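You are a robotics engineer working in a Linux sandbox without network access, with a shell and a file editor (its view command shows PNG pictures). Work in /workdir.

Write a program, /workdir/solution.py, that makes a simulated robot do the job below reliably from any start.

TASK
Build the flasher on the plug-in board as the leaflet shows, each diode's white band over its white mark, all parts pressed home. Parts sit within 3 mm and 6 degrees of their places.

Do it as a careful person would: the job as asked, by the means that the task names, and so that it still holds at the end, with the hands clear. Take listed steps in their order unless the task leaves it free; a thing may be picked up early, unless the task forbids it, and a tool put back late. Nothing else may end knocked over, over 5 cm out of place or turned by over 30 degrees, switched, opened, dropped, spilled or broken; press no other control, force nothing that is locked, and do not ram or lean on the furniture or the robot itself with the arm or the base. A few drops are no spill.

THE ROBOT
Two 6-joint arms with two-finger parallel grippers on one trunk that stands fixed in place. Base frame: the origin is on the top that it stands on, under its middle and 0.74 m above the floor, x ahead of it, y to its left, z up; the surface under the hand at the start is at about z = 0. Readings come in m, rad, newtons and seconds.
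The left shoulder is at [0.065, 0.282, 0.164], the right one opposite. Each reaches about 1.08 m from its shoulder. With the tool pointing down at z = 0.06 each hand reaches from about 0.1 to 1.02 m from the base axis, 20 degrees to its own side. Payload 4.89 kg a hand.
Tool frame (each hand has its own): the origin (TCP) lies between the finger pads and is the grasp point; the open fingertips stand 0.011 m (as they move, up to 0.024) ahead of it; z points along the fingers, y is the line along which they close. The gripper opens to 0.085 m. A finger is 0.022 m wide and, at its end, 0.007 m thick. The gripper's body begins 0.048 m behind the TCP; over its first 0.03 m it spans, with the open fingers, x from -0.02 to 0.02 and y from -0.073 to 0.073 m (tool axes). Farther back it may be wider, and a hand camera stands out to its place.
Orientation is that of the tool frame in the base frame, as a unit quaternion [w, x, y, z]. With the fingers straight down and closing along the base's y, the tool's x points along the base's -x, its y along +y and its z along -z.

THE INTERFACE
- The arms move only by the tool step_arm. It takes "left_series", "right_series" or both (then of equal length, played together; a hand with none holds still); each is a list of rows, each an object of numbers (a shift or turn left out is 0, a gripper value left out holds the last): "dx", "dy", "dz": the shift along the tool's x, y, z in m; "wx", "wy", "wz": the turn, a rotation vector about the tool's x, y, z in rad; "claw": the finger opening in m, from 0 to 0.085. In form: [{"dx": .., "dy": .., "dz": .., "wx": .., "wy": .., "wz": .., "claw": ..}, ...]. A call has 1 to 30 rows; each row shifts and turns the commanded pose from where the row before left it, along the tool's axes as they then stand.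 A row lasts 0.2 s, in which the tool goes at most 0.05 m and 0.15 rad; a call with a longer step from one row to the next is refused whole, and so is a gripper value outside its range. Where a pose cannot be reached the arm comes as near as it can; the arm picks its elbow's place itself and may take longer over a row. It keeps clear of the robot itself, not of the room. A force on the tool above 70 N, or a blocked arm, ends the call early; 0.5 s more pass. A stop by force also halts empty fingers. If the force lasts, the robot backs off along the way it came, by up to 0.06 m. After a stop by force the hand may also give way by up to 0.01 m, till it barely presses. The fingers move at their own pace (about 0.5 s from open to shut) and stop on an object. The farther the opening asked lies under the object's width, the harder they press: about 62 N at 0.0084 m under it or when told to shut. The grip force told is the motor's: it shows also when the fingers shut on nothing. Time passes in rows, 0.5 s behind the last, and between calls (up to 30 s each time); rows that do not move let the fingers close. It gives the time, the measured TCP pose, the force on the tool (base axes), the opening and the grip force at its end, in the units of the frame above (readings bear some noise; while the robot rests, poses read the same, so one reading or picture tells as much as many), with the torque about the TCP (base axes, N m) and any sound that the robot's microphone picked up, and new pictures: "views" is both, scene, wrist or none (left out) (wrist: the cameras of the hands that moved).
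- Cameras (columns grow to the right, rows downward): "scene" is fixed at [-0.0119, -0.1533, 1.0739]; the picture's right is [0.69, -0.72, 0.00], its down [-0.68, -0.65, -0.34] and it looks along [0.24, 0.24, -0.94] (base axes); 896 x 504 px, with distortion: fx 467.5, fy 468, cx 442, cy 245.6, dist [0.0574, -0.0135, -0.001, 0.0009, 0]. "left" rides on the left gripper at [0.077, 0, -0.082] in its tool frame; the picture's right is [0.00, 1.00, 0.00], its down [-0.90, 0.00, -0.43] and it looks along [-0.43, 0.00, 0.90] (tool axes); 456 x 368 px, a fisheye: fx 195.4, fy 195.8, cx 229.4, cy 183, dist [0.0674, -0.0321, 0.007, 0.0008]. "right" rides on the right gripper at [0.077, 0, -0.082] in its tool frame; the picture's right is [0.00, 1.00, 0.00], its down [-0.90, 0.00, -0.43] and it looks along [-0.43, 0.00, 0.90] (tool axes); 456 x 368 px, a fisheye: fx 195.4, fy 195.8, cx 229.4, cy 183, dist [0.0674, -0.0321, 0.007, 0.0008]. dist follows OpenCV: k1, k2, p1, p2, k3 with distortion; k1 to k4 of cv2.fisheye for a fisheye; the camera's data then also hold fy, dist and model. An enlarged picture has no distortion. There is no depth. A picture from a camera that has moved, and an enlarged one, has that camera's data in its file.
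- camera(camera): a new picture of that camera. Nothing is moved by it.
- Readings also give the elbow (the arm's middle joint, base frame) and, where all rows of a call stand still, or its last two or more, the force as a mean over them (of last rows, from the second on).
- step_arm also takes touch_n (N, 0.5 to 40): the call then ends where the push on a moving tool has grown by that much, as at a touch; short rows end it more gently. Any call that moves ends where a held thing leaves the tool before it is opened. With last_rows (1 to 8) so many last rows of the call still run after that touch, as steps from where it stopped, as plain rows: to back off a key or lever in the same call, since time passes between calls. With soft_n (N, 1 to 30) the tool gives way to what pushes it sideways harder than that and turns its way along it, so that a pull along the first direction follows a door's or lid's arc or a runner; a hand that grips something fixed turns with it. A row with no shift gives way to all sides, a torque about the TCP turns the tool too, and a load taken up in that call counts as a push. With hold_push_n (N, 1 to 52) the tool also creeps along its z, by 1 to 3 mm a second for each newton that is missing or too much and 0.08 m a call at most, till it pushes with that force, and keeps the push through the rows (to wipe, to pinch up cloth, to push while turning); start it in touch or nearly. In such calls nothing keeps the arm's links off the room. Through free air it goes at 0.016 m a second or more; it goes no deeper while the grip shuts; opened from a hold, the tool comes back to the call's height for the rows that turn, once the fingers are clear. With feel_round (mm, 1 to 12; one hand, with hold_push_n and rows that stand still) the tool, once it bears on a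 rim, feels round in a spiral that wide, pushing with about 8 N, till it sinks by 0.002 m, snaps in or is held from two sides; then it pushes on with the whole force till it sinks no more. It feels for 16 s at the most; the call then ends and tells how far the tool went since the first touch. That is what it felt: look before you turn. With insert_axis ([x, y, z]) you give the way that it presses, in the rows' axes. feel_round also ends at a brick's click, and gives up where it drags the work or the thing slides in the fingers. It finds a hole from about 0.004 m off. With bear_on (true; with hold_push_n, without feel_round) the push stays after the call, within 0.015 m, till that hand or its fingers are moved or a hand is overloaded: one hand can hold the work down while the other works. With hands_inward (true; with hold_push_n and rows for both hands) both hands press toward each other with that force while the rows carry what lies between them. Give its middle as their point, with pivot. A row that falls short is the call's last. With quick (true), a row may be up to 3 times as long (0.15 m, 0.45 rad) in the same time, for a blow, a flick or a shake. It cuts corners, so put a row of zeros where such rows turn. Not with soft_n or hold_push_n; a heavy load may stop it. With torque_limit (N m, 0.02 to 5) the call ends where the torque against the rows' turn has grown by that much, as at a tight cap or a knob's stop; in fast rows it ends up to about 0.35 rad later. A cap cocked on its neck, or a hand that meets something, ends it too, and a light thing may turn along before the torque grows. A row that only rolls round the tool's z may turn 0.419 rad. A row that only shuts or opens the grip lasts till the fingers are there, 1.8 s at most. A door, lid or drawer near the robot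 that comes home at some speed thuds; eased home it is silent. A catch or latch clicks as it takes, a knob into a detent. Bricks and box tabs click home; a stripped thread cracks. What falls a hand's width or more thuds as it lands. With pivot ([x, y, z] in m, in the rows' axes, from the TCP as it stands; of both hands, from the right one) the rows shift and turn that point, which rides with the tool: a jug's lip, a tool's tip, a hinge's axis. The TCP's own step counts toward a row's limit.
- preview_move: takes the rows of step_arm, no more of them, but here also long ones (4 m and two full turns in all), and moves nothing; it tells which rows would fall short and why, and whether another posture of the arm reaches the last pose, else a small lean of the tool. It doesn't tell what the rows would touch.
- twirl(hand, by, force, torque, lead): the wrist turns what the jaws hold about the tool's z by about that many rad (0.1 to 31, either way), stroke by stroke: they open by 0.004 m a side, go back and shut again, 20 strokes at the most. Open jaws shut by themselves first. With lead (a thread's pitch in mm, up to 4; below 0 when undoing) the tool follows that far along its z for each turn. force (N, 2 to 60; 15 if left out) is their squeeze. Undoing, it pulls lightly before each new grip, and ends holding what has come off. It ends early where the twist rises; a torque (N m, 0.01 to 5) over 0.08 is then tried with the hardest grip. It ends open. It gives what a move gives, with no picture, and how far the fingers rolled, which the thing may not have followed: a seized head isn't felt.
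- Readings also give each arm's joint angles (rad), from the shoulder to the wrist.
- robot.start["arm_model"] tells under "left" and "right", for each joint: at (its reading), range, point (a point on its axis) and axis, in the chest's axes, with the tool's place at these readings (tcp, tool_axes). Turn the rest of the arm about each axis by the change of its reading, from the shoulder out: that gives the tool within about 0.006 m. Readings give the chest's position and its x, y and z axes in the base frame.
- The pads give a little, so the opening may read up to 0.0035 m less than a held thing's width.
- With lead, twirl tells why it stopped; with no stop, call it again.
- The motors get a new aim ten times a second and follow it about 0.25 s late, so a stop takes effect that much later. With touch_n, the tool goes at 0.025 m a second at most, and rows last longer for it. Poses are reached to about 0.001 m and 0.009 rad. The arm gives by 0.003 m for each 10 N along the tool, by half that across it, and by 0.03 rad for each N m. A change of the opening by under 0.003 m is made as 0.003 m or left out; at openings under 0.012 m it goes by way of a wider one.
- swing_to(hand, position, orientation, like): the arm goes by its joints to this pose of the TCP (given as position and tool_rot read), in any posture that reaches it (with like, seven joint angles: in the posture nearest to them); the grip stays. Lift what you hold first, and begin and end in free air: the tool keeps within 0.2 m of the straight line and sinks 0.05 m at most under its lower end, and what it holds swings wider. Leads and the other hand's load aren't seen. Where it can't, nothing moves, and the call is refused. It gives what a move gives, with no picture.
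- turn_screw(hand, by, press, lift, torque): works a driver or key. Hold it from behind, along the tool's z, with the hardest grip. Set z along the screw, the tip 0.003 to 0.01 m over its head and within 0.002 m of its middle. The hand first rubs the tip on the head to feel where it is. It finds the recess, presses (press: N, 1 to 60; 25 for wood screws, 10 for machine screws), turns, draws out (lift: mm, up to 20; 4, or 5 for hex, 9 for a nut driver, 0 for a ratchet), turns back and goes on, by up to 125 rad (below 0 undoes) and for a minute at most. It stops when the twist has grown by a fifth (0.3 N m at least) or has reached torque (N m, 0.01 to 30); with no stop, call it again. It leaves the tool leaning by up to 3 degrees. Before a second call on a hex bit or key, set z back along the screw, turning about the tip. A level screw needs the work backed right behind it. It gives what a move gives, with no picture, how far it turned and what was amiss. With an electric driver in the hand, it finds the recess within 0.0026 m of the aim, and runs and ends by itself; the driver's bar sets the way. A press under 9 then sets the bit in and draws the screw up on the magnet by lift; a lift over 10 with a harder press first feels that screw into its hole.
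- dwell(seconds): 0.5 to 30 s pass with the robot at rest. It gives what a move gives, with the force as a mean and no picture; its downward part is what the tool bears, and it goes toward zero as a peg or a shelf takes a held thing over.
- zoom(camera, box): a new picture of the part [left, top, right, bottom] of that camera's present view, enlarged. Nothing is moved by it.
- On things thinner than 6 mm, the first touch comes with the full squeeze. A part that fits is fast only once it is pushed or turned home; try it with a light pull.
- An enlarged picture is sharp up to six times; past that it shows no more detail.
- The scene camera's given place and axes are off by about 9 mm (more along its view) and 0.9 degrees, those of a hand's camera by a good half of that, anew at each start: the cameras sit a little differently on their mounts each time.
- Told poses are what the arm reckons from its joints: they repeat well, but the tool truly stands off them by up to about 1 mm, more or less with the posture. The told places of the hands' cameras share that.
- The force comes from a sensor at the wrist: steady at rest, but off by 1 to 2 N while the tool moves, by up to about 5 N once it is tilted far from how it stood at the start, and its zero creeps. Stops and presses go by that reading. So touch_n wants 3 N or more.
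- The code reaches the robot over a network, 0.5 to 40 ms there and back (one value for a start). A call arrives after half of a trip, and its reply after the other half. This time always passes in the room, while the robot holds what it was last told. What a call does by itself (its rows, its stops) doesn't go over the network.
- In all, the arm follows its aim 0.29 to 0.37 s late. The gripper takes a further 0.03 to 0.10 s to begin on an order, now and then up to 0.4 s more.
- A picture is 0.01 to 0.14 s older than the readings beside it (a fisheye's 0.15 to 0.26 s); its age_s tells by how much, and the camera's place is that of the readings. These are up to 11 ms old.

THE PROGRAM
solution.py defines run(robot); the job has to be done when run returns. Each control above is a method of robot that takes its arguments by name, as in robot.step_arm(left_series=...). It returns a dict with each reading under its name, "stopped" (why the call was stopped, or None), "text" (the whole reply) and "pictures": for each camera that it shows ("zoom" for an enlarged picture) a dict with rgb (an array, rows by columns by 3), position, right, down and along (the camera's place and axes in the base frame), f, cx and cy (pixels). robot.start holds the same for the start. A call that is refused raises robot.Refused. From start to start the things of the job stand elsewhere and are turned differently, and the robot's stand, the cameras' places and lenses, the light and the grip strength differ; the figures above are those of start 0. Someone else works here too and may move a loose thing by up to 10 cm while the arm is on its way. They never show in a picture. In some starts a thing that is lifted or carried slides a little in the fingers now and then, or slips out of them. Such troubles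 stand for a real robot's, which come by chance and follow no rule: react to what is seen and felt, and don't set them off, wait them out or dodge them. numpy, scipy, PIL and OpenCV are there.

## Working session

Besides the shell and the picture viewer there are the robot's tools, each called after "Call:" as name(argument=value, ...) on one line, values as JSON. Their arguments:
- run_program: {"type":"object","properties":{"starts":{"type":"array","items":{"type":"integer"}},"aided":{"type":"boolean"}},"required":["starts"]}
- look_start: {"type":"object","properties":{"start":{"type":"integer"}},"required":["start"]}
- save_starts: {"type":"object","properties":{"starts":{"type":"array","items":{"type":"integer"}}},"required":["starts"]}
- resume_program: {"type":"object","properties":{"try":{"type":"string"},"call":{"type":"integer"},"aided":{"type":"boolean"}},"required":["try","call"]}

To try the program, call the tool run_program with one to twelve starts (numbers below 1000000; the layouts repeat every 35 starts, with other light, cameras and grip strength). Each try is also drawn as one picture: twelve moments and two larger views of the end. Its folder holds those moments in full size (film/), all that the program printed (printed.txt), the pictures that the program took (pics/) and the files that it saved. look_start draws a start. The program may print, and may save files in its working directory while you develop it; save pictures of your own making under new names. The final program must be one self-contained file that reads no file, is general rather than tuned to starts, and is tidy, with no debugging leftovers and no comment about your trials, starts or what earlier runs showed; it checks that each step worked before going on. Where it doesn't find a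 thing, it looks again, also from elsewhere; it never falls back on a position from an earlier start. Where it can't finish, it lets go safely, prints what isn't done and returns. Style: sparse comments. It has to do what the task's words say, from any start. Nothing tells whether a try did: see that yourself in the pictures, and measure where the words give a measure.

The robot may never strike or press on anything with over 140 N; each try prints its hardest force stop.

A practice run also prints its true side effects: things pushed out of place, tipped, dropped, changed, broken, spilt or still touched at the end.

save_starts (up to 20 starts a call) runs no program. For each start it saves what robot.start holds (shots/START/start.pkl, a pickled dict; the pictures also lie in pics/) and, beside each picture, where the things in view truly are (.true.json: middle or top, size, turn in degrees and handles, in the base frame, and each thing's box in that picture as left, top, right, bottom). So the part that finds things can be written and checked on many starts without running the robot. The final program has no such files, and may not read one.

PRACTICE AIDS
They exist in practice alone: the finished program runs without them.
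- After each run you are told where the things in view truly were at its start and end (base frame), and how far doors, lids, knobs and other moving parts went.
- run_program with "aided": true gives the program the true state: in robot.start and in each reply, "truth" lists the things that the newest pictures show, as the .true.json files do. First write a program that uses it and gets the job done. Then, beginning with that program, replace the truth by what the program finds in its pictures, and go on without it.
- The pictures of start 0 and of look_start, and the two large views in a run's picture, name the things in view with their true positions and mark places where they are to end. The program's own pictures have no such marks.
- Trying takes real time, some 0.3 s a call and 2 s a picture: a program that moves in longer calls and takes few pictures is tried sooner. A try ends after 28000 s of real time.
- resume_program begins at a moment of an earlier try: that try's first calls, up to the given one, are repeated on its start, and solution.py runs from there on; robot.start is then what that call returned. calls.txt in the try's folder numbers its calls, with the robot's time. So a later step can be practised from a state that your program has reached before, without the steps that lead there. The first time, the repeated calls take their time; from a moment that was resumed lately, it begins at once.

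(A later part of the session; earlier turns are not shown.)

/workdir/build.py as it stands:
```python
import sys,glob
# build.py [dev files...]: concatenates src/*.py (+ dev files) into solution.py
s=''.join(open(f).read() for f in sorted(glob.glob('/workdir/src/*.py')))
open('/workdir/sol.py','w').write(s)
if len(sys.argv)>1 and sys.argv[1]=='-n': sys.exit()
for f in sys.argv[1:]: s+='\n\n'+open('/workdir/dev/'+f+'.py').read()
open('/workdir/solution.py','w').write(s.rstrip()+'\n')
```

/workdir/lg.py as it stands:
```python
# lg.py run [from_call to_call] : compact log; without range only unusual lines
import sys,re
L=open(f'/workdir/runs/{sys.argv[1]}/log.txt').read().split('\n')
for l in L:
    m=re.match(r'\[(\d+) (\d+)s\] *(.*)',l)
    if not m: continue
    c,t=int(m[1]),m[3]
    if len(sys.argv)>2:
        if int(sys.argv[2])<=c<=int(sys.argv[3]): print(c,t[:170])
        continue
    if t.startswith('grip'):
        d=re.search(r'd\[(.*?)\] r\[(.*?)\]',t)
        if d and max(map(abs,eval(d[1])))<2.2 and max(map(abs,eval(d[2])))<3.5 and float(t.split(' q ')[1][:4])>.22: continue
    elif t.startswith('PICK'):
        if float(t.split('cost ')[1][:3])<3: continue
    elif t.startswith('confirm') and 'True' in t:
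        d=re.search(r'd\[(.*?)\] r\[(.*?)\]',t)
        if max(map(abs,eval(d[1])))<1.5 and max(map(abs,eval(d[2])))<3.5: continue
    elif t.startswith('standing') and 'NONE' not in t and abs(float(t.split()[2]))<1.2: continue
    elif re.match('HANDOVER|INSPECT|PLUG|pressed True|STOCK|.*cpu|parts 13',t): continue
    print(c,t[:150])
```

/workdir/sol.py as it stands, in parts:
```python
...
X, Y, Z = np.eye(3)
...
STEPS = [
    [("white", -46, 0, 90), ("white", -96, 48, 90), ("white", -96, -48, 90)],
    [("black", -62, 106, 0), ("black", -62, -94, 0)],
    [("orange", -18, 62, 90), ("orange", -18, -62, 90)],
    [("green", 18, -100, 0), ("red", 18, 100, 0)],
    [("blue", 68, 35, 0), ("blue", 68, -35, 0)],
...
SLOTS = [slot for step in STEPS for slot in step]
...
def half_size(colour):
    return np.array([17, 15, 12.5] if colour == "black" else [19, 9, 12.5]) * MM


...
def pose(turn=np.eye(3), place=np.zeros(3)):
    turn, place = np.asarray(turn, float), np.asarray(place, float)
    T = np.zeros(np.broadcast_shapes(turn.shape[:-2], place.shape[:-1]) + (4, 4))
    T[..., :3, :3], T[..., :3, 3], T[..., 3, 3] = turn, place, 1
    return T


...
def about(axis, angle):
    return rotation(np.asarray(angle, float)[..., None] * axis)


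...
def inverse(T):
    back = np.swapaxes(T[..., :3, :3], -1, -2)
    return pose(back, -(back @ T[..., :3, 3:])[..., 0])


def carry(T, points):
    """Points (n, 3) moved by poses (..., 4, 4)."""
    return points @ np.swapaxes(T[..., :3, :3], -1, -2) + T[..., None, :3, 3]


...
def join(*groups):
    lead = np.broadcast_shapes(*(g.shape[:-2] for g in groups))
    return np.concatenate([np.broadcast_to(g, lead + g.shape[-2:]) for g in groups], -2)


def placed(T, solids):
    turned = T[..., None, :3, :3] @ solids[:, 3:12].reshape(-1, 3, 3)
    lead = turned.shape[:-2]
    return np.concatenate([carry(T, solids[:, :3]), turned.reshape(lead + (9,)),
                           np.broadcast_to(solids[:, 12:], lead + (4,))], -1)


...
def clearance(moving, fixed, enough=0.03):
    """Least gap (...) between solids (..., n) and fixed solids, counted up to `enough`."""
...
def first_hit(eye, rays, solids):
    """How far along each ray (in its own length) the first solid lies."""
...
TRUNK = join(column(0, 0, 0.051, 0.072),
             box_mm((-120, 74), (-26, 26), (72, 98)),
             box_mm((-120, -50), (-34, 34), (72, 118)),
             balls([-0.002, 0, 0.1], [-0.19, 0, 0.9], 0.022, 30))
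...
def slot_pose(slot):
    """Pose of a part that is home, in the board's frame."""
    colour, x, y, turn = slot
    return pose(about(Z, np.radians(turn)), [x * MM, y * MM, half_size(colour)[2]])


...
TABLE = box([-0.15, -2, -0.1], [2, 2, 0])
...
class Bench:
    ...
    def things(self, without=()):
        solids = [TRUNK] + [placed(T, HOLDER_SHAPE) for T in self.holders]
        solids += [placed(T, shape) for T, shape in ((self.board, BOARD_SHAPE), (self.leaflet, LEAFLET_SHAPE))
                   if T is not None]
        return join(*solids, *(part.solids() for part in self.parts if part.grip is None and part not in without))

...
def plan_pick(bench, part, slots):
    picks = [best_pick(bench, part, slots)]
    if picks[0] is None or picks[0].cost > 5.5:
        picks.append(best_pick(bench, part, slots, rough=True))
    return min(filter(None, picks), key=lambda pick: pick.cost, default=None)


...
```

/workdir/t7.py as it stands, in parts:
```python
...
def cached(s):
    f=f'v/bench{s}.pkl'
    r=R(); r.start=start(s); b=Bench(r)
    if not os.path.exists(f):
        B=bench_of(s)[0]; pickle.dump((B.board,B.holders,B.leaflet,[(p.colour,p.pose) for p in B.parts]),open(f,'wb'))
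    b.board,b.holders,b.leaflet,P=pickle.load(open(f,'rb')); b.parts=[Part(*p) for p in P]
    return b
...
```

View /workdir/v/a.png

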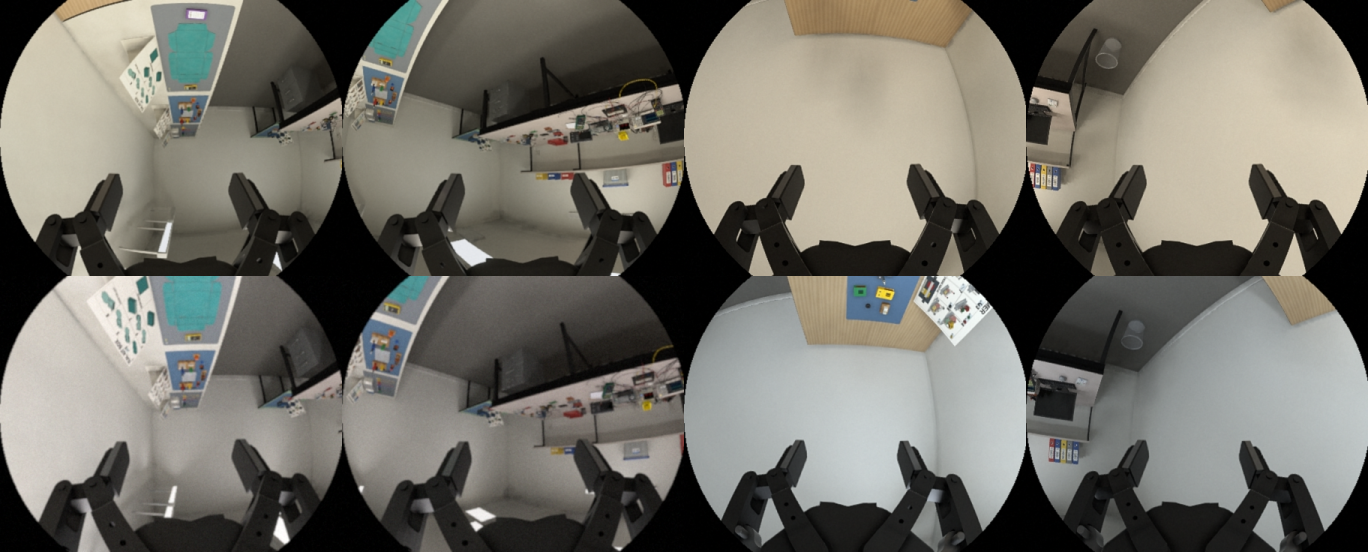

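Call:
run_program(starts=[36,37,38,40,42,43,44,45])

```text
start 36: the program ran to its end; ended at 919 s after 593 calls; force stops 0; side effects: none; picture: runs/023_start36/film.png
truly, at the start (base frame, m): white link plug middle [0.554, 0.216, 0.009], turned 154.0 degrees; beige resistor middle [0.374, 0.103, 0.009], turned -116.0 degrees; red diode middle [0.248, 0.108, 0.009], turned -65.0 degrees; orange capacitor middle [0.185, 0.092, 0.009], turned 22.0 degrees; blue resistor middle [0.483, -0.015, 0.009], turned -95.0 degrees; white link plug middle [0.453, 0.143, 0.009], turned -4.0 degrees; black transistor middle [0.47, -0.095, 0.015], turned 94.0 degrees; orange capacitor middle [0.053, -0.23, 0.009], turned 106.0 degrees; blue resistor middle [0.146, -0.001, 0.009], turned -3.0 degrees; green diode middle [0.169, -0.199, 0.009], turned -32.0 degrees; white link plug middle [0.126, -0.064, 0.009], turned 34.0 degrees; beige resistor middle [0.413, -0.237, 0.009], turned 48.0 degrees; black transistor middle [0.045, -0.147, 0.015], turned 32.0 degrees; parts holder middle [0.357, -0.318, 0.01], turned -90.0 degrees; flasher leaflet middle [0.646, -0.138, 0.133], turned -96.0 degrees; parts holder middle [0.32, 0.213, 0.01], turned -95.0 degrees
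truly, at the end (base frame, m): white link plug middle [0.234, -0.012, 0.028], turned -90.0 degrees; beige resistor middle [0.398, 0.04, 0.028], turned -90.0 degrees; red diode middle [0.348, 0.04, 0.029], turned -90.0 degrees; orange capacitor middle [0.312, -0.122, 0.028], turned 90.0 degrees; blue resistor middle [0.398, -0.025, 0.028], turned -90.0 degrees; white link plug middle [0.284, -0.06, 0.028], turned 90.0 degrees; black transistor middle [0.268, -0.154, 0.028], turned -90.0 degrees; orange capacitor middle [0.312, 0.002, 0.028], turned 90.0 degrees; blue resistor middle [0.398, -0.095, 0.028], turned 90.0 degrees; green diode middle [0.348, -0.16, 0.029], turned -90.0 degrees; white link plug middle [0.234, -0.108, 0.028], turned 90.0 degrees; beige resistor middle [0.398, -0.16, 0.028], turned 90.0 degrees; black transistor middle [0.268, 0.046, 0.028], turned -90.0 degrees; horseshoe core middle [0.43, -0.745, 0.036], turned -86.0 degrees; thumb nut middle [0.305, -0.68, 0.007], turned -90.0 degrees
seated 13 cpu 51 wall 1270 robot 919 {'feel': 1}

start 37: the program ran to its end; ended at 951 s after 596 calls; force stops 0; side effects: none; picture: runs/023_start37/film.png
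truly, at the start (base frame, m): white link plug middle [0.149, 0.026, 0.009], turned 173.0 degrees; beige resistor middle [0.549, 0.28, 0.009], turned -137.0 degrees; red diode middle [0.235, 0.404, 0.009], turned 135.0 degrees; orange capacitor middle [0.436, 0.444, 0.009], turned -66.0 degrees; blue resistor middle [0.481, 0.153, 0.009], turned -69.0 degrees; white link plug middle [0.522, 0.357, 0.009], turned -103.0 degrees; black transistor middle [0.371, 0.203, 0.017], turned -59.0 degrees; orange capacitor middle [0.227, -0.133, 0.009], turned 0.0 degrees; blue resistor middle [0.476, -0.101, 0.009], turned 134.0 degrees; green diode middle [0.148, -0.065, 0.009], turned 67.0 degrees; white link plug middle [0.414, -0.315, 0.009], turned 83.0 degrees; beige resistor middle [0.064, -0.173, 0.009], turned 37.0 degrees; black transistor middle [0.198, -0.337, 0.015], turned 36.0 degrees; flasher leaflet middle [0.624, -0.022, 0.133], turned -92.0 degrees; parts holder middle [0.334, -0.212, 0.01], turned -90.0 degrees; parts holder middle [0.33, 0.29, 0.01], turned -90.0 degrees
truly, at the end (base frame, m): white link plug middle [0.284, 0.04, 0.028], turned 90.0 degrees; beige resistor middle [0.398, -0.06, 0.028], turned 90.0 degrees; red diode middle [0.348, 0.14, 0.028], turned -90.0 degrees; orange capacitor middle [0.312, 0.102, 0.028], turned -90.0 degrees; blue resistor middle [0.398, 0.075, 0.028], turned -90.0 degrees; white link plug middle [0.234, -0.008, 0.028], turned -90.0 degrees; black transistor middle [0.268, -0.054, 0.028], turned -90.0 degrees; orange capacitor middle [0.312, -0.022, 0.028], turned -90.0 degrees; blue resistor middle [0.398, 0.005, 0.028], turned 90.0 degrees; green diode middle [0.348, -0.06, 0.028], turned -90.0 degrees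; white link plug middle [0.234, 0.088, 0.028], turned -90.0 degrees; beige resistor middle [0.398, 0.14, 0.028], turned -90.0 degrees; black transistor middle [0.268, 0.146, 0.028], turned -90.0 degrees; horseshoe core middle [0.43, -0.645, 0.036], turned -86.0 degrees; red coil middle [0.332, -0.67, 0.024], turned -96.0 degrees; thumb nut middle [0.305, -0.58, 0.007], turned -90.0 degrees
truly, parts that move: teal kit box left lid wing turns from 90 (shut) to 0 (open) degrees: 0 at the start, 0 to 0 on the way, 0 at the end; teal kit box lid flap turns from 90 (shut) to 0 (open) degrees: 0 at the start, 0 to 0 on the way, 0 at the end
seated 13 cpu 51 wall 1293 robot 951 {}

start 38: the program ran to its end; ended at 927 s after 588 calls; force stops 0; side effects: none; picture: runs/023_start38/film.png
truly, at the start (base frame, m): white link plug middle [0.426, 0.137, 0.009], turned -126.0 degrees; beige resistor middle [0.459, 0.371, 0.009], turned -41.0 degrees; red diode middle [0.496, 0.277, 0.009], turned 178.0 degrees; orange capacitor middle [0.19, 0.346, 0.009], turned 19.0 degrees; blue resistor middle [0.308, 0.37, 0.009], turned 133.0 degrees; white link plug middle [0.431, -0.148, 0.009], turned -110.0 degrees; black transistor middle [0.106, 0.081, 0.015], turned -53.0 degrees; orange capacitor middle [0.136, -0.095, 0.009], turned 169.0 degrees; blue resistor middle [0.103, -0.287, 0.009], turned -60.0 degrees; green diode middle [0.066, -0.071, 0.009], turned -163.0 degrees; white link plug middle [0.25, -0.35, 0.009], turned 29.0 degrees; beige resistor middle [0.437, -0.071, 0.009], turned -44.0 degrees; black transistor middle [0.073, -0.187, 0.015], turned 149.0 degrees; flasher leaflet middle [0.583, -0.031, 0.133], turned -88.0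 degrees; parts holder middle [0.28, 0.24, 0.01], turned -90.0 degrees; parts holder middle [0.28, -0.26, 0.01], turned -90.0 degrees
truly, at the end (base frame, m): white link plug middle [0.184, 0.038, 0.028], turned -90.0 degrees; beige resistor middle [0.348, 0.09, 0.028], turned 90.0 degrees; red diode middle [0.298, 0.09, 0.029], turned -90.0 degrees; orange capacitor middle [0.262, 0.052, 0.028], turned -90.0 degrees; blue resistor middle [0.348, -0.045, 0.028], turned 90.0 degrees; white link plug middle [0.184, -0.058, 0.028], turned 90.0 degrees; black transistor middle [0.218, 0.096, 0.028], turned -90.0 degrees; orange capacitor middle [0.262, -0.072, 0.028], turned -90.0 degrees; blue resistor middle [0.348, 0.025, 0.028], turned 90.0 degrees; green diode middle [0.298, -0.11, 0.028], turned -90.0 degrees; white link plug middle [0.234, -0.01, 0.028], turned 90.0 degrees; beige resistor middle [0.348, -0.11, 0.028], turned -90.0 degrees; black transistor middle [0.218, -0.104, 0.028], turned -90.0 degrees; horseshoe core middle [0.38, -0.695, 0.036], turned -86.0 degrees
truly, parts that move: teal kit box left lid wing turns from 90 (shut) to 0 (open) degrees: 0 at the start, 0 to 0 on the way, 0 at the end
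seated 13 cpu 49 wall 1268 robot 927 {'the capacitor is not where it was': 1}

start 40: the program ran to its end; ended at 903 s after 588 calls; force stops 0; side effects: none; picture: runs/023_start40/film.png
truly, at the start (base frame, m): white link plug middle [0.365, 0.362, 0.009], turned -107.0 degrees; beige resistor middle [0.494, 0.079, 0.009], turned -80.0 degrees; red diode middle [0.127, -0.057, 0.009], turned 17.0 degrees; orange capacitor middle [0.504, 0.213, 0.009], turned 42.0 degrees; blue resistor middle [0.172, 0.295, 0.009], turned 58.0 degrees; white link plug middle [0.283, 0.377, 0.009], turned -131.0 degrees; black transistor middle [0.132, 0.126, 0.015], turned -166.0 degrees; orange capacitor middle [0.156, -0.122, 0.009], turned 105.0 degrees; blue resistor middle [0.074, -0.243, 0.009], turned 146.0 degrees; green diode middle [0.397, -0.185, 0.021], turned 111.0 degrees; white link plug middle [0.339, -0.379, 0.009], turned -41.0 degrees; beige resistor middle [0.179, -0.383, 0.009], turned -94.0 degrees; black transistor middle [0.413, -0.39, 0.015], turned -104.0 degrees; flasher leaflet middle [0.656, 0.013, 0.133], turned -87.0 degrees; parts holder middle [0.33, -0.26, 0.01], turned -90.0 degrees; parts holder middle [0.33, 0.24, 0.01], turned -90.0 degrees
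truly, at the end (base frame, m): white link plug middle [0.234, -0.058, 0.028], turned -90.0 degrees; beige resistor middle [0.398, -0.11, 0.028], turned 90.0 degrees; red diode middle [0.348, 0.09, 0.028], turned -90.0 degrees; orange capacitor middle [0.312, 0.052, 0.028], turned 90.0 degrees; blue resistor middle [0.398, 0.025, 0.028], turned -90.0 degrees; white link plug middle [0.234, 0.038, 0.028], turned -90.0 degrees; black transistor middle [0.268, 0.096, 0.028], turned -90.0 degrees; orange capacitor middle [0.312, -0.072, 0.028], turned 90.0 degrees; blue resistor middle [0.398, -0.045, 0.028], turned 90.0 degrees; green diode middle [0.348, -0.11, 0.029], turned -90.0 degrees; white link plug middle [0.284, -0.01, 0.028], turned 90.0 degrees; beige resistor middle [0.398, 0.09, 0.028], turned -90.0 degrees; black transistor middle [0.268, -0.104, 0.028], turned -90.0 degrees; horseshoe core middle [0.43, -0.695, 0.036], turned -86.0 degrees; thumb nut middle [0.305, -0.63, 0.007], turned -90.0 degrees; red coil middle [0.332, -0.72, 0.024], turned -96.0 degrees
truly, parts that move: teal kit box left back ear turns from 90 (shut) to 0 (open) degrees: 0 at the start, 0 to 0 on the way, 0 at the end; teal kit box lid flap turns from 90 (shut) to 0 (open) degrees: 0 at the start, 0 to 0 on the way, 0 at the end
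seated 13 cpu 53 wall 1228 robot 903 {'short': 2, 'the right arm found no way': 1}

start 42: the program ran to its end; ended at 894 s after 577 calls; force stops 0; side effects: none; picture: runs/023_start42/film.png
truly, at the start (base frame, m): white link plug middle [0.117, 0.183, 0.009], turned 156.0 degrees; beige resistor middle [0.139, -0.091, 0.009], turned 161.0 degrees; red diode middle [0.502, 0.005, 0.009], turned 170.0 degrees; orange capacitor middle [0.184, 0.088, 0.009], turned -1.0 degrees; blue resistor middle [0.53, 0.156, 0.009], turned 98.0 degrees; white link plug middle [0.506, 0.088, 0.009], turned -151.0 degrees; black transistor middle [0.401, 0.324, 0.015], turned -9.0 degrees; orange capacitor middle [0.096, -0.023, 0.009], turned 179.0 degrees; blue resistor middle [0.337, -0.397, 0.009], turned -82.0 degrees; green diode middle [0.483, -0.445, 0.009], turned -77.0 degrees; white link plug middle [0.512, -0.23, 0.009], turned -102.0 degrees; beige resistor middle [0.163, -0.317, 0.009], turned -134.0 degrees; black transistor middle [0.502, -0.065, 0.015], turned -34.0 degrees; flasher leaflet middle [0.66, -0.116, 0.133], turned -89.0 degrees; parts holder middle [0.33, -0.31, 0.01], turned -90.0 degrees; parts holder middle [0.33, 0.19, 0.01], turned -90.0 degrees
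truly, at the end (base frame, m): white link plug middle [0.284, -0.06, 0.028], turned 90.0 degrees; beige resistor middle [0.398, -0.16, 0.028], turned 90.0 degrees; red diode middle [0.348, 0.04, 0.028], turned -90.0 degrees; orange capacitor middle [0.312, 0.002, 0.028], turned 90.0 degrees; blue resistor middle [0.398, -0.095, 0.028], turned 90.0 degrees; white link plug middle [0.234, -0.108, 0.028], turned -90.0 degrees; black transistor middle [0.268, 0.046, 0.028], turned -90.0 degrees; orange capacitor middle [0.312, -0.122, 0.028], turned 90.0 degrees; blue resistor middle [0.398, -0.025, 0.028], turned 90.0 degrees; green diode middle [0.348, -0.16, 0.029], turned -90.0 degrees; white link plug middle [0.234, -0.012, 0.028], turned -90.0 degrees; beige resistor middle [0.398, 0.04, 0.029], turned -90.0 degrees; black transistor middle [0.268, -0.154, 0.028], turned -90.0 degrees; horseshoe core middle [0.43, -0.745, 0.036], turned -86.0 degrees; thumb nut middle [0.305, -0.68, 0.007], turned -90.0 degrees
truly, parts that move: teal kit box left lid wing turns from 90 (shut) to 0 (open) degrees: 0 at the start, 0 to 0 on the way, 0 at the end; teal kit box lid turns from 90 (shut) to 0 (open) degrees: 0 at the start, 0 to 0 on the way, 0 at the end; teal kit box lid flap turns from 90 (shut) to 0 (open) degrees: 0 at the start, 0 to 0 on the way, 0 at the end; teal kit box right lid wing turns from 90 (shut) to 0 (open) degrees: 0 at the start, 0 to 0 on the way, 0 at the end
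seated 13 cpu 54 wall 1229 robot 894 {'feel': 1}

start 43: the program ran to its end; ended at 890 s after 583 calls; force stops 0; side effects: none; picture: runs/023_start43/film.png
truly, at the start (base frame, m): white link plug middle [0.425, 0.39, 0.009], turned -6.0 degrees; beige resistor middle [0.125, 0.062, 0.009], turned -80.0 degrees; red diode middle [0.17, 0.324, 0.009], turned 167.0 degrees; orange capacitor middle [0.468, 0.077, 0.009], turned -4.0 degrees; blue resistor middle [0.298, 0.428, 0.009], turned 122.0 degrees; white link plug middle [0.101, 0.138, 0.009], turned 60.0 degrees; black transistor middle [0.432, 0.21, 0.015], turned -93.0 degrees; orange capacitor middle [0.233, -0.297, 0.009], turned 108.0 degrees; green diode middle [0.176, -0.102, 0.009], turned -53.0 degrees; white link plug middle [0.166, -0.205, 0.009], turned 7.0 degrees; beige resistor middle [0.396, -0.352, 0.009], turned -108.0 degrees; black transistor middle [0.105, -0.113, 0.015], turned 164.0 degrees; flasher leaflet middle [0.648, 0.117, 0.133], turned -90.0 degrees; parts holder middle [0.33, 0.29, 0.01], turned -90.0 degrees; parts holder middle [0.33, -0.21, 0.01], turned -90.0 degrees
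truly, at the end (base frame, m): white link plug middle [0.234, -0.008, 0.028], turned -90.0 degrees; beige resistor middle [0.398, -0.06, 0.029], turned -90.0 degrees; red diode middle [0.348, 0.14, 0.029], turned -90.0 degrees; orange capacitor middle [0.312, -0.022, 0.028], turned -90.0 degrees; blue resistor middle [0.398, 0.005, 0.028], turned 90.0 degrees; white link plug middle [0.284, 0.04, 0.028], turned -90.0 degrees; black transistor middle [0.268, 0.146, 0.028], turned -90.0 degrees; orange capacitor middle [0.312, 0.102, 0.028], turned 90.0 degrees; blue resistor middle [0.398, 0.075, 0.028], turned 90.0 degrees; green diode middle [0.348, -0.06, 0.029], turned -90.0 degrees; white link plug middle [0.234, 0.088, 0.028], turned 90.0 degrees; beige resistor middle [0.398, 0.14, 0.028], turned 90.0 degrees; black transistor middle [0.268, -0.054, 0.029], turned -90.0 degrees; horseshoe core middle [0.43, -0.645, 0.036], turned -86.0 degrees; red coil middle [0.332, -0.67, 0.024], turned -96.0 degrees; thumb nut middle [0.305, -0.58, 0.007], turned -90.0 degrees
truly, parts that move: teal kit box lid flap turns from 90 (shut) to 0 (open) degrees: 0 at the start, 0 to 0 on the way, 0 at the end; teal kit box lid turns from 90 (shut) to 0 (open) degrees: 0 at the start, 0 to 0 on the way, 0 at the end; teal kit box left lid wing turns from 90 (shut) to 0 (open) degrees: 0 at the start, 0 to 0 on the way, 0 at the end
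seated 13 cpu 51 wall 1252 robot 890 {}

start 44: the program ran to its end; ended at 977 s after 588 calls; force stops 0; side effects: none; picture: runs/023_start44/film.png
truly, at the start (base frame, m): white link plug middle [0.494, 0.217, 0.009], turned -125.0 degrees; beige resistor middle [0.514, 0.329, 0.009], turned -19.0 degrees; red diode middle [0.32, 0.394, 0.009], turned -68.0 degrees; orange capacitor middle [0.23, 0.209, 0.009], turned 145.0 degrees; blue resistor middle [0.479, 0.104, 0.009], turned -107.0 degrees; white link plug middle [0.224, 0.415, 0.009], turned 46.0 degrees; black transistor middle [0.35, 0.203, 0.019], turned 22.0 degrees; orange capacitor middle [0.075, -0.092, 0.009], turned -10.0 degrees; blue resistor middle [0.145, 0.097, 0.009], turned -18.0 degrees; green diode middle [0.168, -0.293, 0.009], turned -64.0 degrees; white link plug middle [0.144, -0.02, 0.009], turned 136.0 degrees; beige resistor middle [0.469, -0.104, 0.009], turned -12.0 degrees; black transistor middle [0.252, -0.362, 0.015], turned 127.0 degrees; flasher leaflet middle [0.646, 0.061, 0.133], turned -93.0 degrees; parts holder middle [0.323, 0.295, 0.01], turned -93.0 degrees; parts holder middle [0.33, -0.21, 0.01], turned -90.0 degrees
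truly, at the end (base frame, m): white link plug middle [0.234, 0.088, 0.028], turned 90.0 degrees; beige resistor middle [0.398, 0.14, 0.029], turned 90.0 degrees; red diode middle [0.348, 0.14, 0.028], turned -90.0 degrees; orange capacitor middle [0.312, 0.102, 0.028], turned 90.0 degrees; blue resistor middle [0.398, 0.075, 0.028], turned -90.0 degrees; white link plug middle [0.234, -0.008, 0.028], turned -90.0 degrees; black transistor middle [0.268, -0.054, 0.028], turned -90.0 degrees; orange capacitor middle [0.312, -0.022, 0.028], turned 90.0 degrees; blue resistor middle [0.398, 0.005, 0.028], turned 90.0 degrees; green diode middle [0.348, -0.06, 0.029], turned -90.0 degrees; white link plug middle [0.284, 0.04, 0.028], turned 90.0 degrees; beige resistor middle [0.398, -0.06, 0.028], turned -90.0 degrees; black transistor middle [0.268, 0.146, 0.028], turned -90.0 degrees; horseshoe core middle [0.43, -0.645, 0.036], turned -86.0 degrees; red coil middle [0.332, -0.67, 0.024], turned -96.0 degrees; thumb nut middle [0.305, -0.58, 0.007], turned -90.0 degrees
seated 13 cpu 50 wall 1338 robot 977 {'feel': 1}

start 45: the program ran to its end; ended at 979 s after 604 calls; force stops 0; side effects: none; picture: runs/023_start45/film.png
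truly, at the start (base frame, m): white link plug middle [0.144, 0.106, 0.009], turned 2.0 degrees; beige resistor middle [0.54, 0.2, 0.009], turned 32.0 degrees; red diode middle [0.186, 0.168, 0.009], turned -89.0 degrees; orange capacitor middle [0.252, 0.318, 0.009], turned -38.0 degrees; blue resistor middle [0.34, 0.106, 0.013], turned -93.0 degrees; white link plug middle [0.393, 0.104, 0.009], turned 159.0 degrees; black transistor middle [0.481, 0.119, 0.015], turned -96.0 degrees; orange capacitor middle [0.066, -0.134, 0.009], turned 19.0 degrees; blue resistor middle [0.134, -0.171, 0.009], turned -54.0 degrees; green diode middle [0.147, -0.026, 0.009], turned -62.0 degrees; white link plug middle [0.47, -0.197, 0.009], turned -116.0 degrees; beige resistor middle [0.414, -0.45, 0.009], turned 91.0 degrees; black transistor middle [0.384, -0.223, 0.015], turned 136.0 degrees; flasher leaflet middle [0.643, -0.143, 0.133], turned -97.0 degrees; parts holder middle [0.33, -0.31, 0.01], turned -90.0 degrees; parts holder middle [0.33, 0.19, 0.01], turned -90.0 degrees
truly, at the end (base frame, m): white link plug middle [0.284, -0.06, 0.028], turned 90.0 degrees; beige resistor middle [0.398, -0.16, 0.028], turned 90.0 degrees; red diode middle [0.348, 0.04, 0.028], turned -90.0 degrees; orange capacitor middle [0.312, -0.122, 0.028], turned -90.0 degrees; blue resistor middle [0.398, -0.095, 0.028], turned 90.0 degrees; white link plug middle [0.234, -0.108, 0.028], turned 90.0 degrees; black transistor middle [0.268, 0.046, 0.028], turned -90.0 degrees; orange capacitor middle [0.312, 0.002, 0.028], turned 90.0 degrees; blue resistor middle [0.398, -0.025, 0.028], turned 90.0 degrees; green diode middle [0.348, -0.16, 0.029], turned -90.0 degrees; white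 link plug middle [0.234, -0.012, 0.028], turned -90.0 degrees; beige resistor middle [0.398, 0.04, 0.028], turned -90.0 degrees; black transistor middle [0.268, -0.154, 0.028], turned -90.0 degrees; horseshoe core middle [0.43, -0.745, 0.036], turned -86.0 degrees; thumb nut middle [0.305, -0.68, 0.007], turned -90.0 degrees
truly, parts that move: teal kit box lid flap turns from 90 (shut) to 0 (open) degrees: 0 at the start, 0 to 0 on the way, 0 at the end
seated 13 cpu 51 wall 1346 robot 979 {}
```

```bash
cd /workdir; cp sol.py v/sol_023.py; for s in 36 37 38 40 42 43 44 45; do echo == $s; python3 lg.py 023_start$s | grep -v "REVIEW\|standing .* 1\.[2-6]\|grip . view" | cut -c1-170; done; python3 fl.py 023_start{36,37,38,40,42,43,44,45} | cut -c1-150
```

```text
== 36
266 PICK black right z cost 4.1 tilt 0 open 55 [469.7, -103.0, 14.9] up [-0. -1. -0.] lead 28
272 no way
272 LAY right
408 step_arm {'right_series': 5, 'hold_push_n': 12, 'feel_round': 4, 'insert_axis': 3} stopped in row 5 (right hand): it sank and bears again, or is held 
414 standing green 1.7 [191, 192]
== 37
172 standing white 2.3 [124, 125]
278 PICK black left y cost 3.1 tilt 0 open 44 [377.8, 205.2, 16.9] up [-1. -0.  0.] lead 21
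== 38
339 confirm orange False views [166] d[0.0, 0.0, 0.0] r[0.0, 0.0, 0.0] lead 16 [137.9, -88.7, 8.9]
339 REFRESH [137.9, -88.7, 8.9] 0.14
346 fetch raised Setback the capacitor is not where it was
== 40
179 step_arm {'right_series': 28} None ['right hand out of reach, approached as far as the arm can: row 23 (row 23: the arm would meet the other arm; shor
181 step_arm {'right_series': 7} None ['right hand out of reach, approached as far as the arm can: row 3 (row 3: the arm would meet the other arm; short b
182 carry_on raised Setback the right arm found no way
532 PICK beige left z cost 4.8 tilt 15 open 55 [180.3, -375.2, 9.1] up [ 0.  1. -0.] lead 15
540 no way
540 LAY left
587 standing green 1.7 [243, 244, 242]
== 42
163 standing white 1.7 [118, 119]
330 PICK orange right z cost 3.6 tilt 0 open 55 [95.9, -16.4, 9.0] up [-0. -1. -0.] lead 26
426 step_arm {'left_series': 5, 'hold_push_n': 12, 'feel_round': 4, 'insert_axis': 3} stopped in row 5 (left hand): it sank and bears again, or is held fr
531 route -1.0 failed 4.2
== 43
166 standing white 1.7 [121, 122]
440 standing red 2.0 [201, 202]
511 confirm beige True views [223] d[0.2, -0.1, -0.8] r[5.6, -0.3, -0.9] lead 32 
542 standing beige 1.8 [231, 232]
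575 standing beige 1.7 [241, 242]
581 standing black 1.7 [243, 245, 244]
581 standing beige 1.7 [243, 245]
== 44
266 PICK black left x cost 3.4 tilt 10 open 43 [355.7, 206.0, 17.6] up [ 0.01 -0.99 -0.17] lead 29
366 step_arm {'right_series': 5, 'hold_push_n': 12, 'feel_round': 4, 'insert_axis': 3} None []
547 standing beige 1.9 [224, 225]
586 standing beige 1.8 [236, 237, 238]
== 45
201 PICK blue left x cost 5.2 tilt 4 open 47 [340.9, 113.8, 11.8] up [ 0.02 -0.98 -0.19] lead 30
208 LAY left
279 PICK black right x cost 3.5 tilt 15 open 40 [389.7, -228.4, 15.0] up [-0. -1. -0.] lead 31
36 403 r green w 18.0 FEEL moved [1.3 1. ] on [2.4 1. ] sock [0.6, 0.1, -0.0] miss [-0.2  0.3] F [ 0.4 -0.7 -2.2] [-0.5, -0.1, 21.3] other d[-1.8, -0.
36 508 l blue w 38.4  moved [ 1.2 -0.1] on [1. 0.] sock [0.1, -0.3, -0.0] miss [-0.2  0.3] F [ 0.9 -0.9 -1.9] [-1.3, 0.6, 16.2] other d[0.0, -0.6, 0.9
38 221 r white w 38.4  moved [0.9 0.9] on [1.3 0.9] sock [-0.2, 0.1, 0.0] miss [0.5 0. ] F [ 5.6  3.7 -1.3] [3.1, -0.0, 14.7] other d[1.1, -0.7, -1.1]
38 435 l green w 38.0  moved [ 1.2 -0.7] on [0.7 0. ] sock [-0.2, 0.3, 0.0] miss [-0.2  0.3] F [ 0.7 -0.4 -4.5] [-0.8, 1.4, 17.3] other d[-0.3, -0.1, 
40 366 l orange w 18.0  moved [-0.9 -0.8] on [-0.2 -0.5] sock [-0.1, -0.0, 0.0] miss [0.8 0.2] F [ 0.4 -0.5 -2.2] [-0.2, 0.3, 18.5] other d[0.5, -0.5,
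42 154 l white w 18.0  moved [ 0.7 -1.3] on [ 0.  -0.6] sock [-0.1, 0.1, 0.0] miss [-0.6  0.5] F [ 0.8 -0.5 -5.7] [-0.3, 0.3, 17.8] other d[0.6, -0.7,
42 421 l green w 18.0 FEEL moved [-2.3 -0.7] on [-1.5 -0.9] sock [0.6, -0.2, 0.0] miss [ 0.2 -0.2] F [ 0.7 -0.1  0.6] [-0.8, 0.9, 19.2] other d[0.5, -
43 325 r orange w 38.4  moved [0.2 1.2] on [0.3 0.4] sock [-0.0, -0.3, 0.0] miss [ 0.2 -0.4] F [ 0.2  0.3 -2.2] [0.2, 1.4, 15.6] other d[0.0, 0.2, 0.3
43 395 l green w 18.0  moved [1.9 0. ] on [ 1.4 -0.9] sock [-0.5, -0.4, 0.0] miss [-0.1 -0.4] F [ 0.3 -0.6 -0.5] [-1.5, 0.6, 20.6] other d[-1.4, 0.1, 
44 361 r orange w 18.0 FEEL moved [-0.2 -1.4] on [-0.1 -1. ] sock [-0.3, 0.0, -0.0] miss [0.  0.1] F [1.7 2.8 7.6] [-0.5, 1.2, 16.8] other d[-0.1, -0.
44 503 r blue w 38.1  moved [ 1.7 -0.1] on [1.5 0.3] sock [-0.4, 0.1, -0.0] miss [0.1 0.4] F [-0.3  0.2  2. ] [-0.5, -0.1, 16.8] other d[-1.0, -0.2, -
45 439 r red w 38.4  moved [0.  1.5] on [-0.6  1.8] sock [-0.6, 0.4, -0.0] miss [-0.  -0.2] F [0.1 0.2 1.5] [0.5, -0.3, 18.1] other d[1.3, -0.7, -0.0]
```

```bash
cd /workdir; python3 lg.py 023_start40 176 192 | cut -c1-130; grep -E "^1(7[7-9]|8[0-6]) " runs/023_start40/follow.txt | cut -c1-130; python3 lg.py 023_start44 360 374 | cut -c1-150;  grep -E "^3(6[2-9]|7[0-2]) " runs/023_start44/follow.txt | cut -c1-150; sed -n 365,367p runs/023_start44/calls.txt
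```

```text
177 HANDOVER from left
179 step_arm {'right_series': 28} None ['right hand out of reach, approached as far as the arm can: row 23 (row 23: the arm would 
181 step_arm {'right_series': 7} None ['right hand out of reach, approached as far as the arm can: row 3 (row 3: the arm would mee
182 carry_on raised Setback the right arm found no way
182 HANDOVER from left
187 grip l view 127 q 0.45 lead 30 d[0.5, -1.3, -0.7] r[-0.5, -0.2, 0.1] at [0.8, -0.5, 14.8] other d[-0.5, -0.1, 0.6]
177 185.5 l pick_up 7  [357.6, 364.8, 85.3] miss [-0.7, 0.1, 0.3] 0.22 F [0.3, 0.3, -0.3] w 38.0
178 189.8 l go 17  [357.6, 75.6, 217.8] miss [-0.9, 0.3, -0.2] 0.14 F [2.5, 1.3, 4.2] w 38.0
179 195.2 r go 28  [345.5, 49.0, 327.8] miss [47.6, -39.3, 59.8] 6.34 F [-0.7, -1.2, -0.4] w 30.4
180 196.4 r go 3  [379.9, 2.8, 382.6] miss [0.5, -1.0, 0.2] 0.24 F [-1.4, -0.7, -0.9] w 30.4
181 197.7 r go 7  [346.0, 50.1, 326.8] miss [48.1, -38.2, 58.8] 6.9 F [-1.1, -1.1, -0.3] w 30.4
182 198.9 r go 3  [379.8, 3.0, 382.2] miss [-0.1, -0.4, -0.4] 0.51 F [-1.3, -0.8, -0.9] w 30.4
183 201.5 l go 9  [373.3, 13.4, 109.2] miss [0.2, -0.0, 0.4] 0.25 F [2.5, 1.7, 4.9] w 38.0
185 210.0 r go 35  [305.5, 20.2, 150.5] miss [-0.1, -0.3, -0.2] 0.32 F [-0.6, -0.6, 0.2] w 30.4
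361 PLUG right ('orange', -18, 62, 90) sockets [-0.3, 0.0, -0.0] view 173
366 step_arm {'right_series': 5, 'hold_push_n': 12, 'feel_round': 4, 'insert_axis': 3} None []
368 pressed True off [0.2, 0.4, 1.7] on board [-18.1, 61.0, 14.2] F [1.7 2.8 7.6]
372 standing orange 1.2 [174, 175]
372 PICK green left x cost 1.9 tilt 0 open 52 [163.7, -286.4, 9.1] up [-0. -1. -0.] lead 21
362 546.8 r plug_in 4  [312.1, 101.6, 76.9] miss [0.3, -0.2, 0.2] 0.18 F [-0.3, 0.0, 0.6] w 18.0
363 547.9 r plug_in 2  [311.8, 101.9, 70.4] miss [0.0, 0.1, -0.3] 0.08 F [-0.4, -0.1, 0.2] w 18.0
364 549.1 r plug_in 5 {'touch_n': 7} [311.6, 101.3, 66.3] miss [-0.2, -0.5, 10.6] 0.21 F [-0.1, -0.9, 0.8] w 18.0
365 550.2 r plug_in 2 {'pushing': True} [311.7, 100.7, 63.6] miss [0.1, -0.6, 2.3] 0.28 F [-0.7, -4.2, 5.4] w 18.0
367 568.9 r press 5 {'pushing': True} [311.6, 100.5, 52.4] miss [0.2, 0.4, 8.7] 0.71 F [-2.3, -1.6, 29.4] w 18.3
368 570.0 r press 2 {'pushing': True} [311.6, 100.5, 52.4] miss [-0.0, 0.0, -0.0] 0.11 F [1.7, 2.8, 7.6] w 18.3
370 573.2 r open_and_leave 5  [310.7, 99.1, 107.0] miss [-0.7, -1.1, -3.7] 1.99 F [0.1, -0.2, 0.2] w 30.1
365 550.2 s step_arm
366 567.1 s step_arm
367 568.9 s step_arm
```

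```bash
cd /workdir; cat > t13.py <<'EOF'
from t7 import *
import collections
seed=int(sys.argv[1]); R_=np.random.default_rng(seed); res=collections.Counter(); bad=[]
t0=time.time()
while time.time()-t0<float(sys.argv[2]):
    s=R_.choice(SURV); b=cached(s); n=R_.integers(3,13)
    for sl in SLOTS[:n]:
        p=next(p for p in b.parts if p.slot is None and p.colour==sl[0]); p.slot=sl; p.pose=b.board@slot_pose(sl)
    slots=[x for x in next(st for st in STEPS if SLOTS[n] in st) if x not in SLOTS[:n]]
    p=next(p for p in b.parts if p.slot is None and p.colour==SLOTS[n][0]); h=half_size(p.colour)
    fixed=join(b.things([p]),*(x.arm.stand for x in b.hands))
    for _ in range(500):
        turn,hh=[(about(X,np.pi/2),h[1]),(about(X,-np.pi/2),h[1]),(about(Y,np.pi/2),h[0]),(about(X,np.pi),h[2])][R_.choice(4,p=[.4,.4,.1,.1])]
        xy=b.board[:3,3]+R_.normal(size=3)*[.11,.16,0]; fl=0.2-first_hit(xy*[1,1,0]+0.2*Z,-Z[None],join(TABLE,b.things(b.parts)[len(TRUNK):len(TRUNK)+4]))[0]
        T=pose(about(Z,R_.uniform(0,7))@turn,np.r_[xy[:2],fl+hh])
        if np.isfinite(fl) and clearance(placed(T,p.shape),fixed)>-1e-5: break
    p.pose=T; k=plan_pick(b,p,slots); where='board' if abs(fl-.022)<1e-3 else 'holder' if fl>.017 else 'table'
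    res[where,'none' if k is None else 'rough' if k.width is None else 'ok']+=1
    if k is None: bad.append((int(s),int(n),p.colour,(carry(inverse(b.board),T[None,:3,3])[0]*1e3).round().astype(int).tolist(),(T[:2,3]*1e3).round().astype(int).tolist(),int(np.abs(T[2,:3]).argmax())))
print(dict(res)); [print(x) for x in bad[:14]]
EOF
nproc; python3 build.py -n; (OMP_NUM_THREADS=1 python3 t13.py 1 200 > v/o1 & OMP_NUM_THREADS=1 python3 t13.py 2 200 > v/o2; wait); cat v/o1 v/o2
```

```text
2
{('holder', 'ok'): 133, ('table', 'ok'): 221, ('board', 'ok'): 228, ('board', 'rough'): 10, ('table', 'none'): 13, ('board', 'none'): 2}
(13, 6, 'orange', [-271, 496, -9], [59, 535], 2)
(24, 6, 'orange', [281, -15, -12], [610, 26], 1)
(23, 7, 'green', [252, -123, -13], [533, -183], 1)
(0, 8, 'red', [278, -17, -13], [508, -27], 1)
(4, 12, 'beige', [-144, 91, -13], [187, 430], 1)
(6, 11, 'beige', [278, 48, -13], [608, 89], 1)
(18, 7, 'green', [275, -77, -9], [606, -137], 2)
(0, 11, 'beige', [-46, 58, 9], [184, 48], 1)
(31, 4, 'black', [284, -4, -9], [614, -14], 2)
(23, 12, 'beige', [280, 12, -10], [561, -47], 2)
(24, 9, 'blue', [295, 70, -12], [625, 110], 1)
(23, 3, 'black', [248, -37, -7], [528, -96], 1)
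(6, 10, 'blue', [29, 629, -13], [359, 669], 1)
(6, 11, 'beige', [251, 35, -13], [581, 76], 1)
{('table', 'ok'): 218, ('board', 'ok'): 222, ('holder', 'ok'): 135, ('table', 'rough'): 3, ('table', 'none'): 8, ('board', 'rough'): 6, ('board', 'none'): 1}
(0, 8, 'red', [-155, 21, -13], [74, 11], 1)
(4, 11, 'beige', [288, -180, -13], [619, 159], 1)
(22, 12, 'beige', [296, 39, -13], [625, 78], 1)
(6, 12, 'beige', [257, 137, -13], [588, 177], 1)
(4, 6, 'orange', [-167, 71, -13], [163, 410], 1)
(6, 7, 'green', [252, -24, -13], [583, 17], 1)
(6, 9, 'blue', [293, -125, -13], [623, -85], 1)
(9, 5, 'orange', [268, 242, -13], [598, 281], 1)
(6, 10, 'blue', [-49, -50, 9], [281, -10], 1)
```

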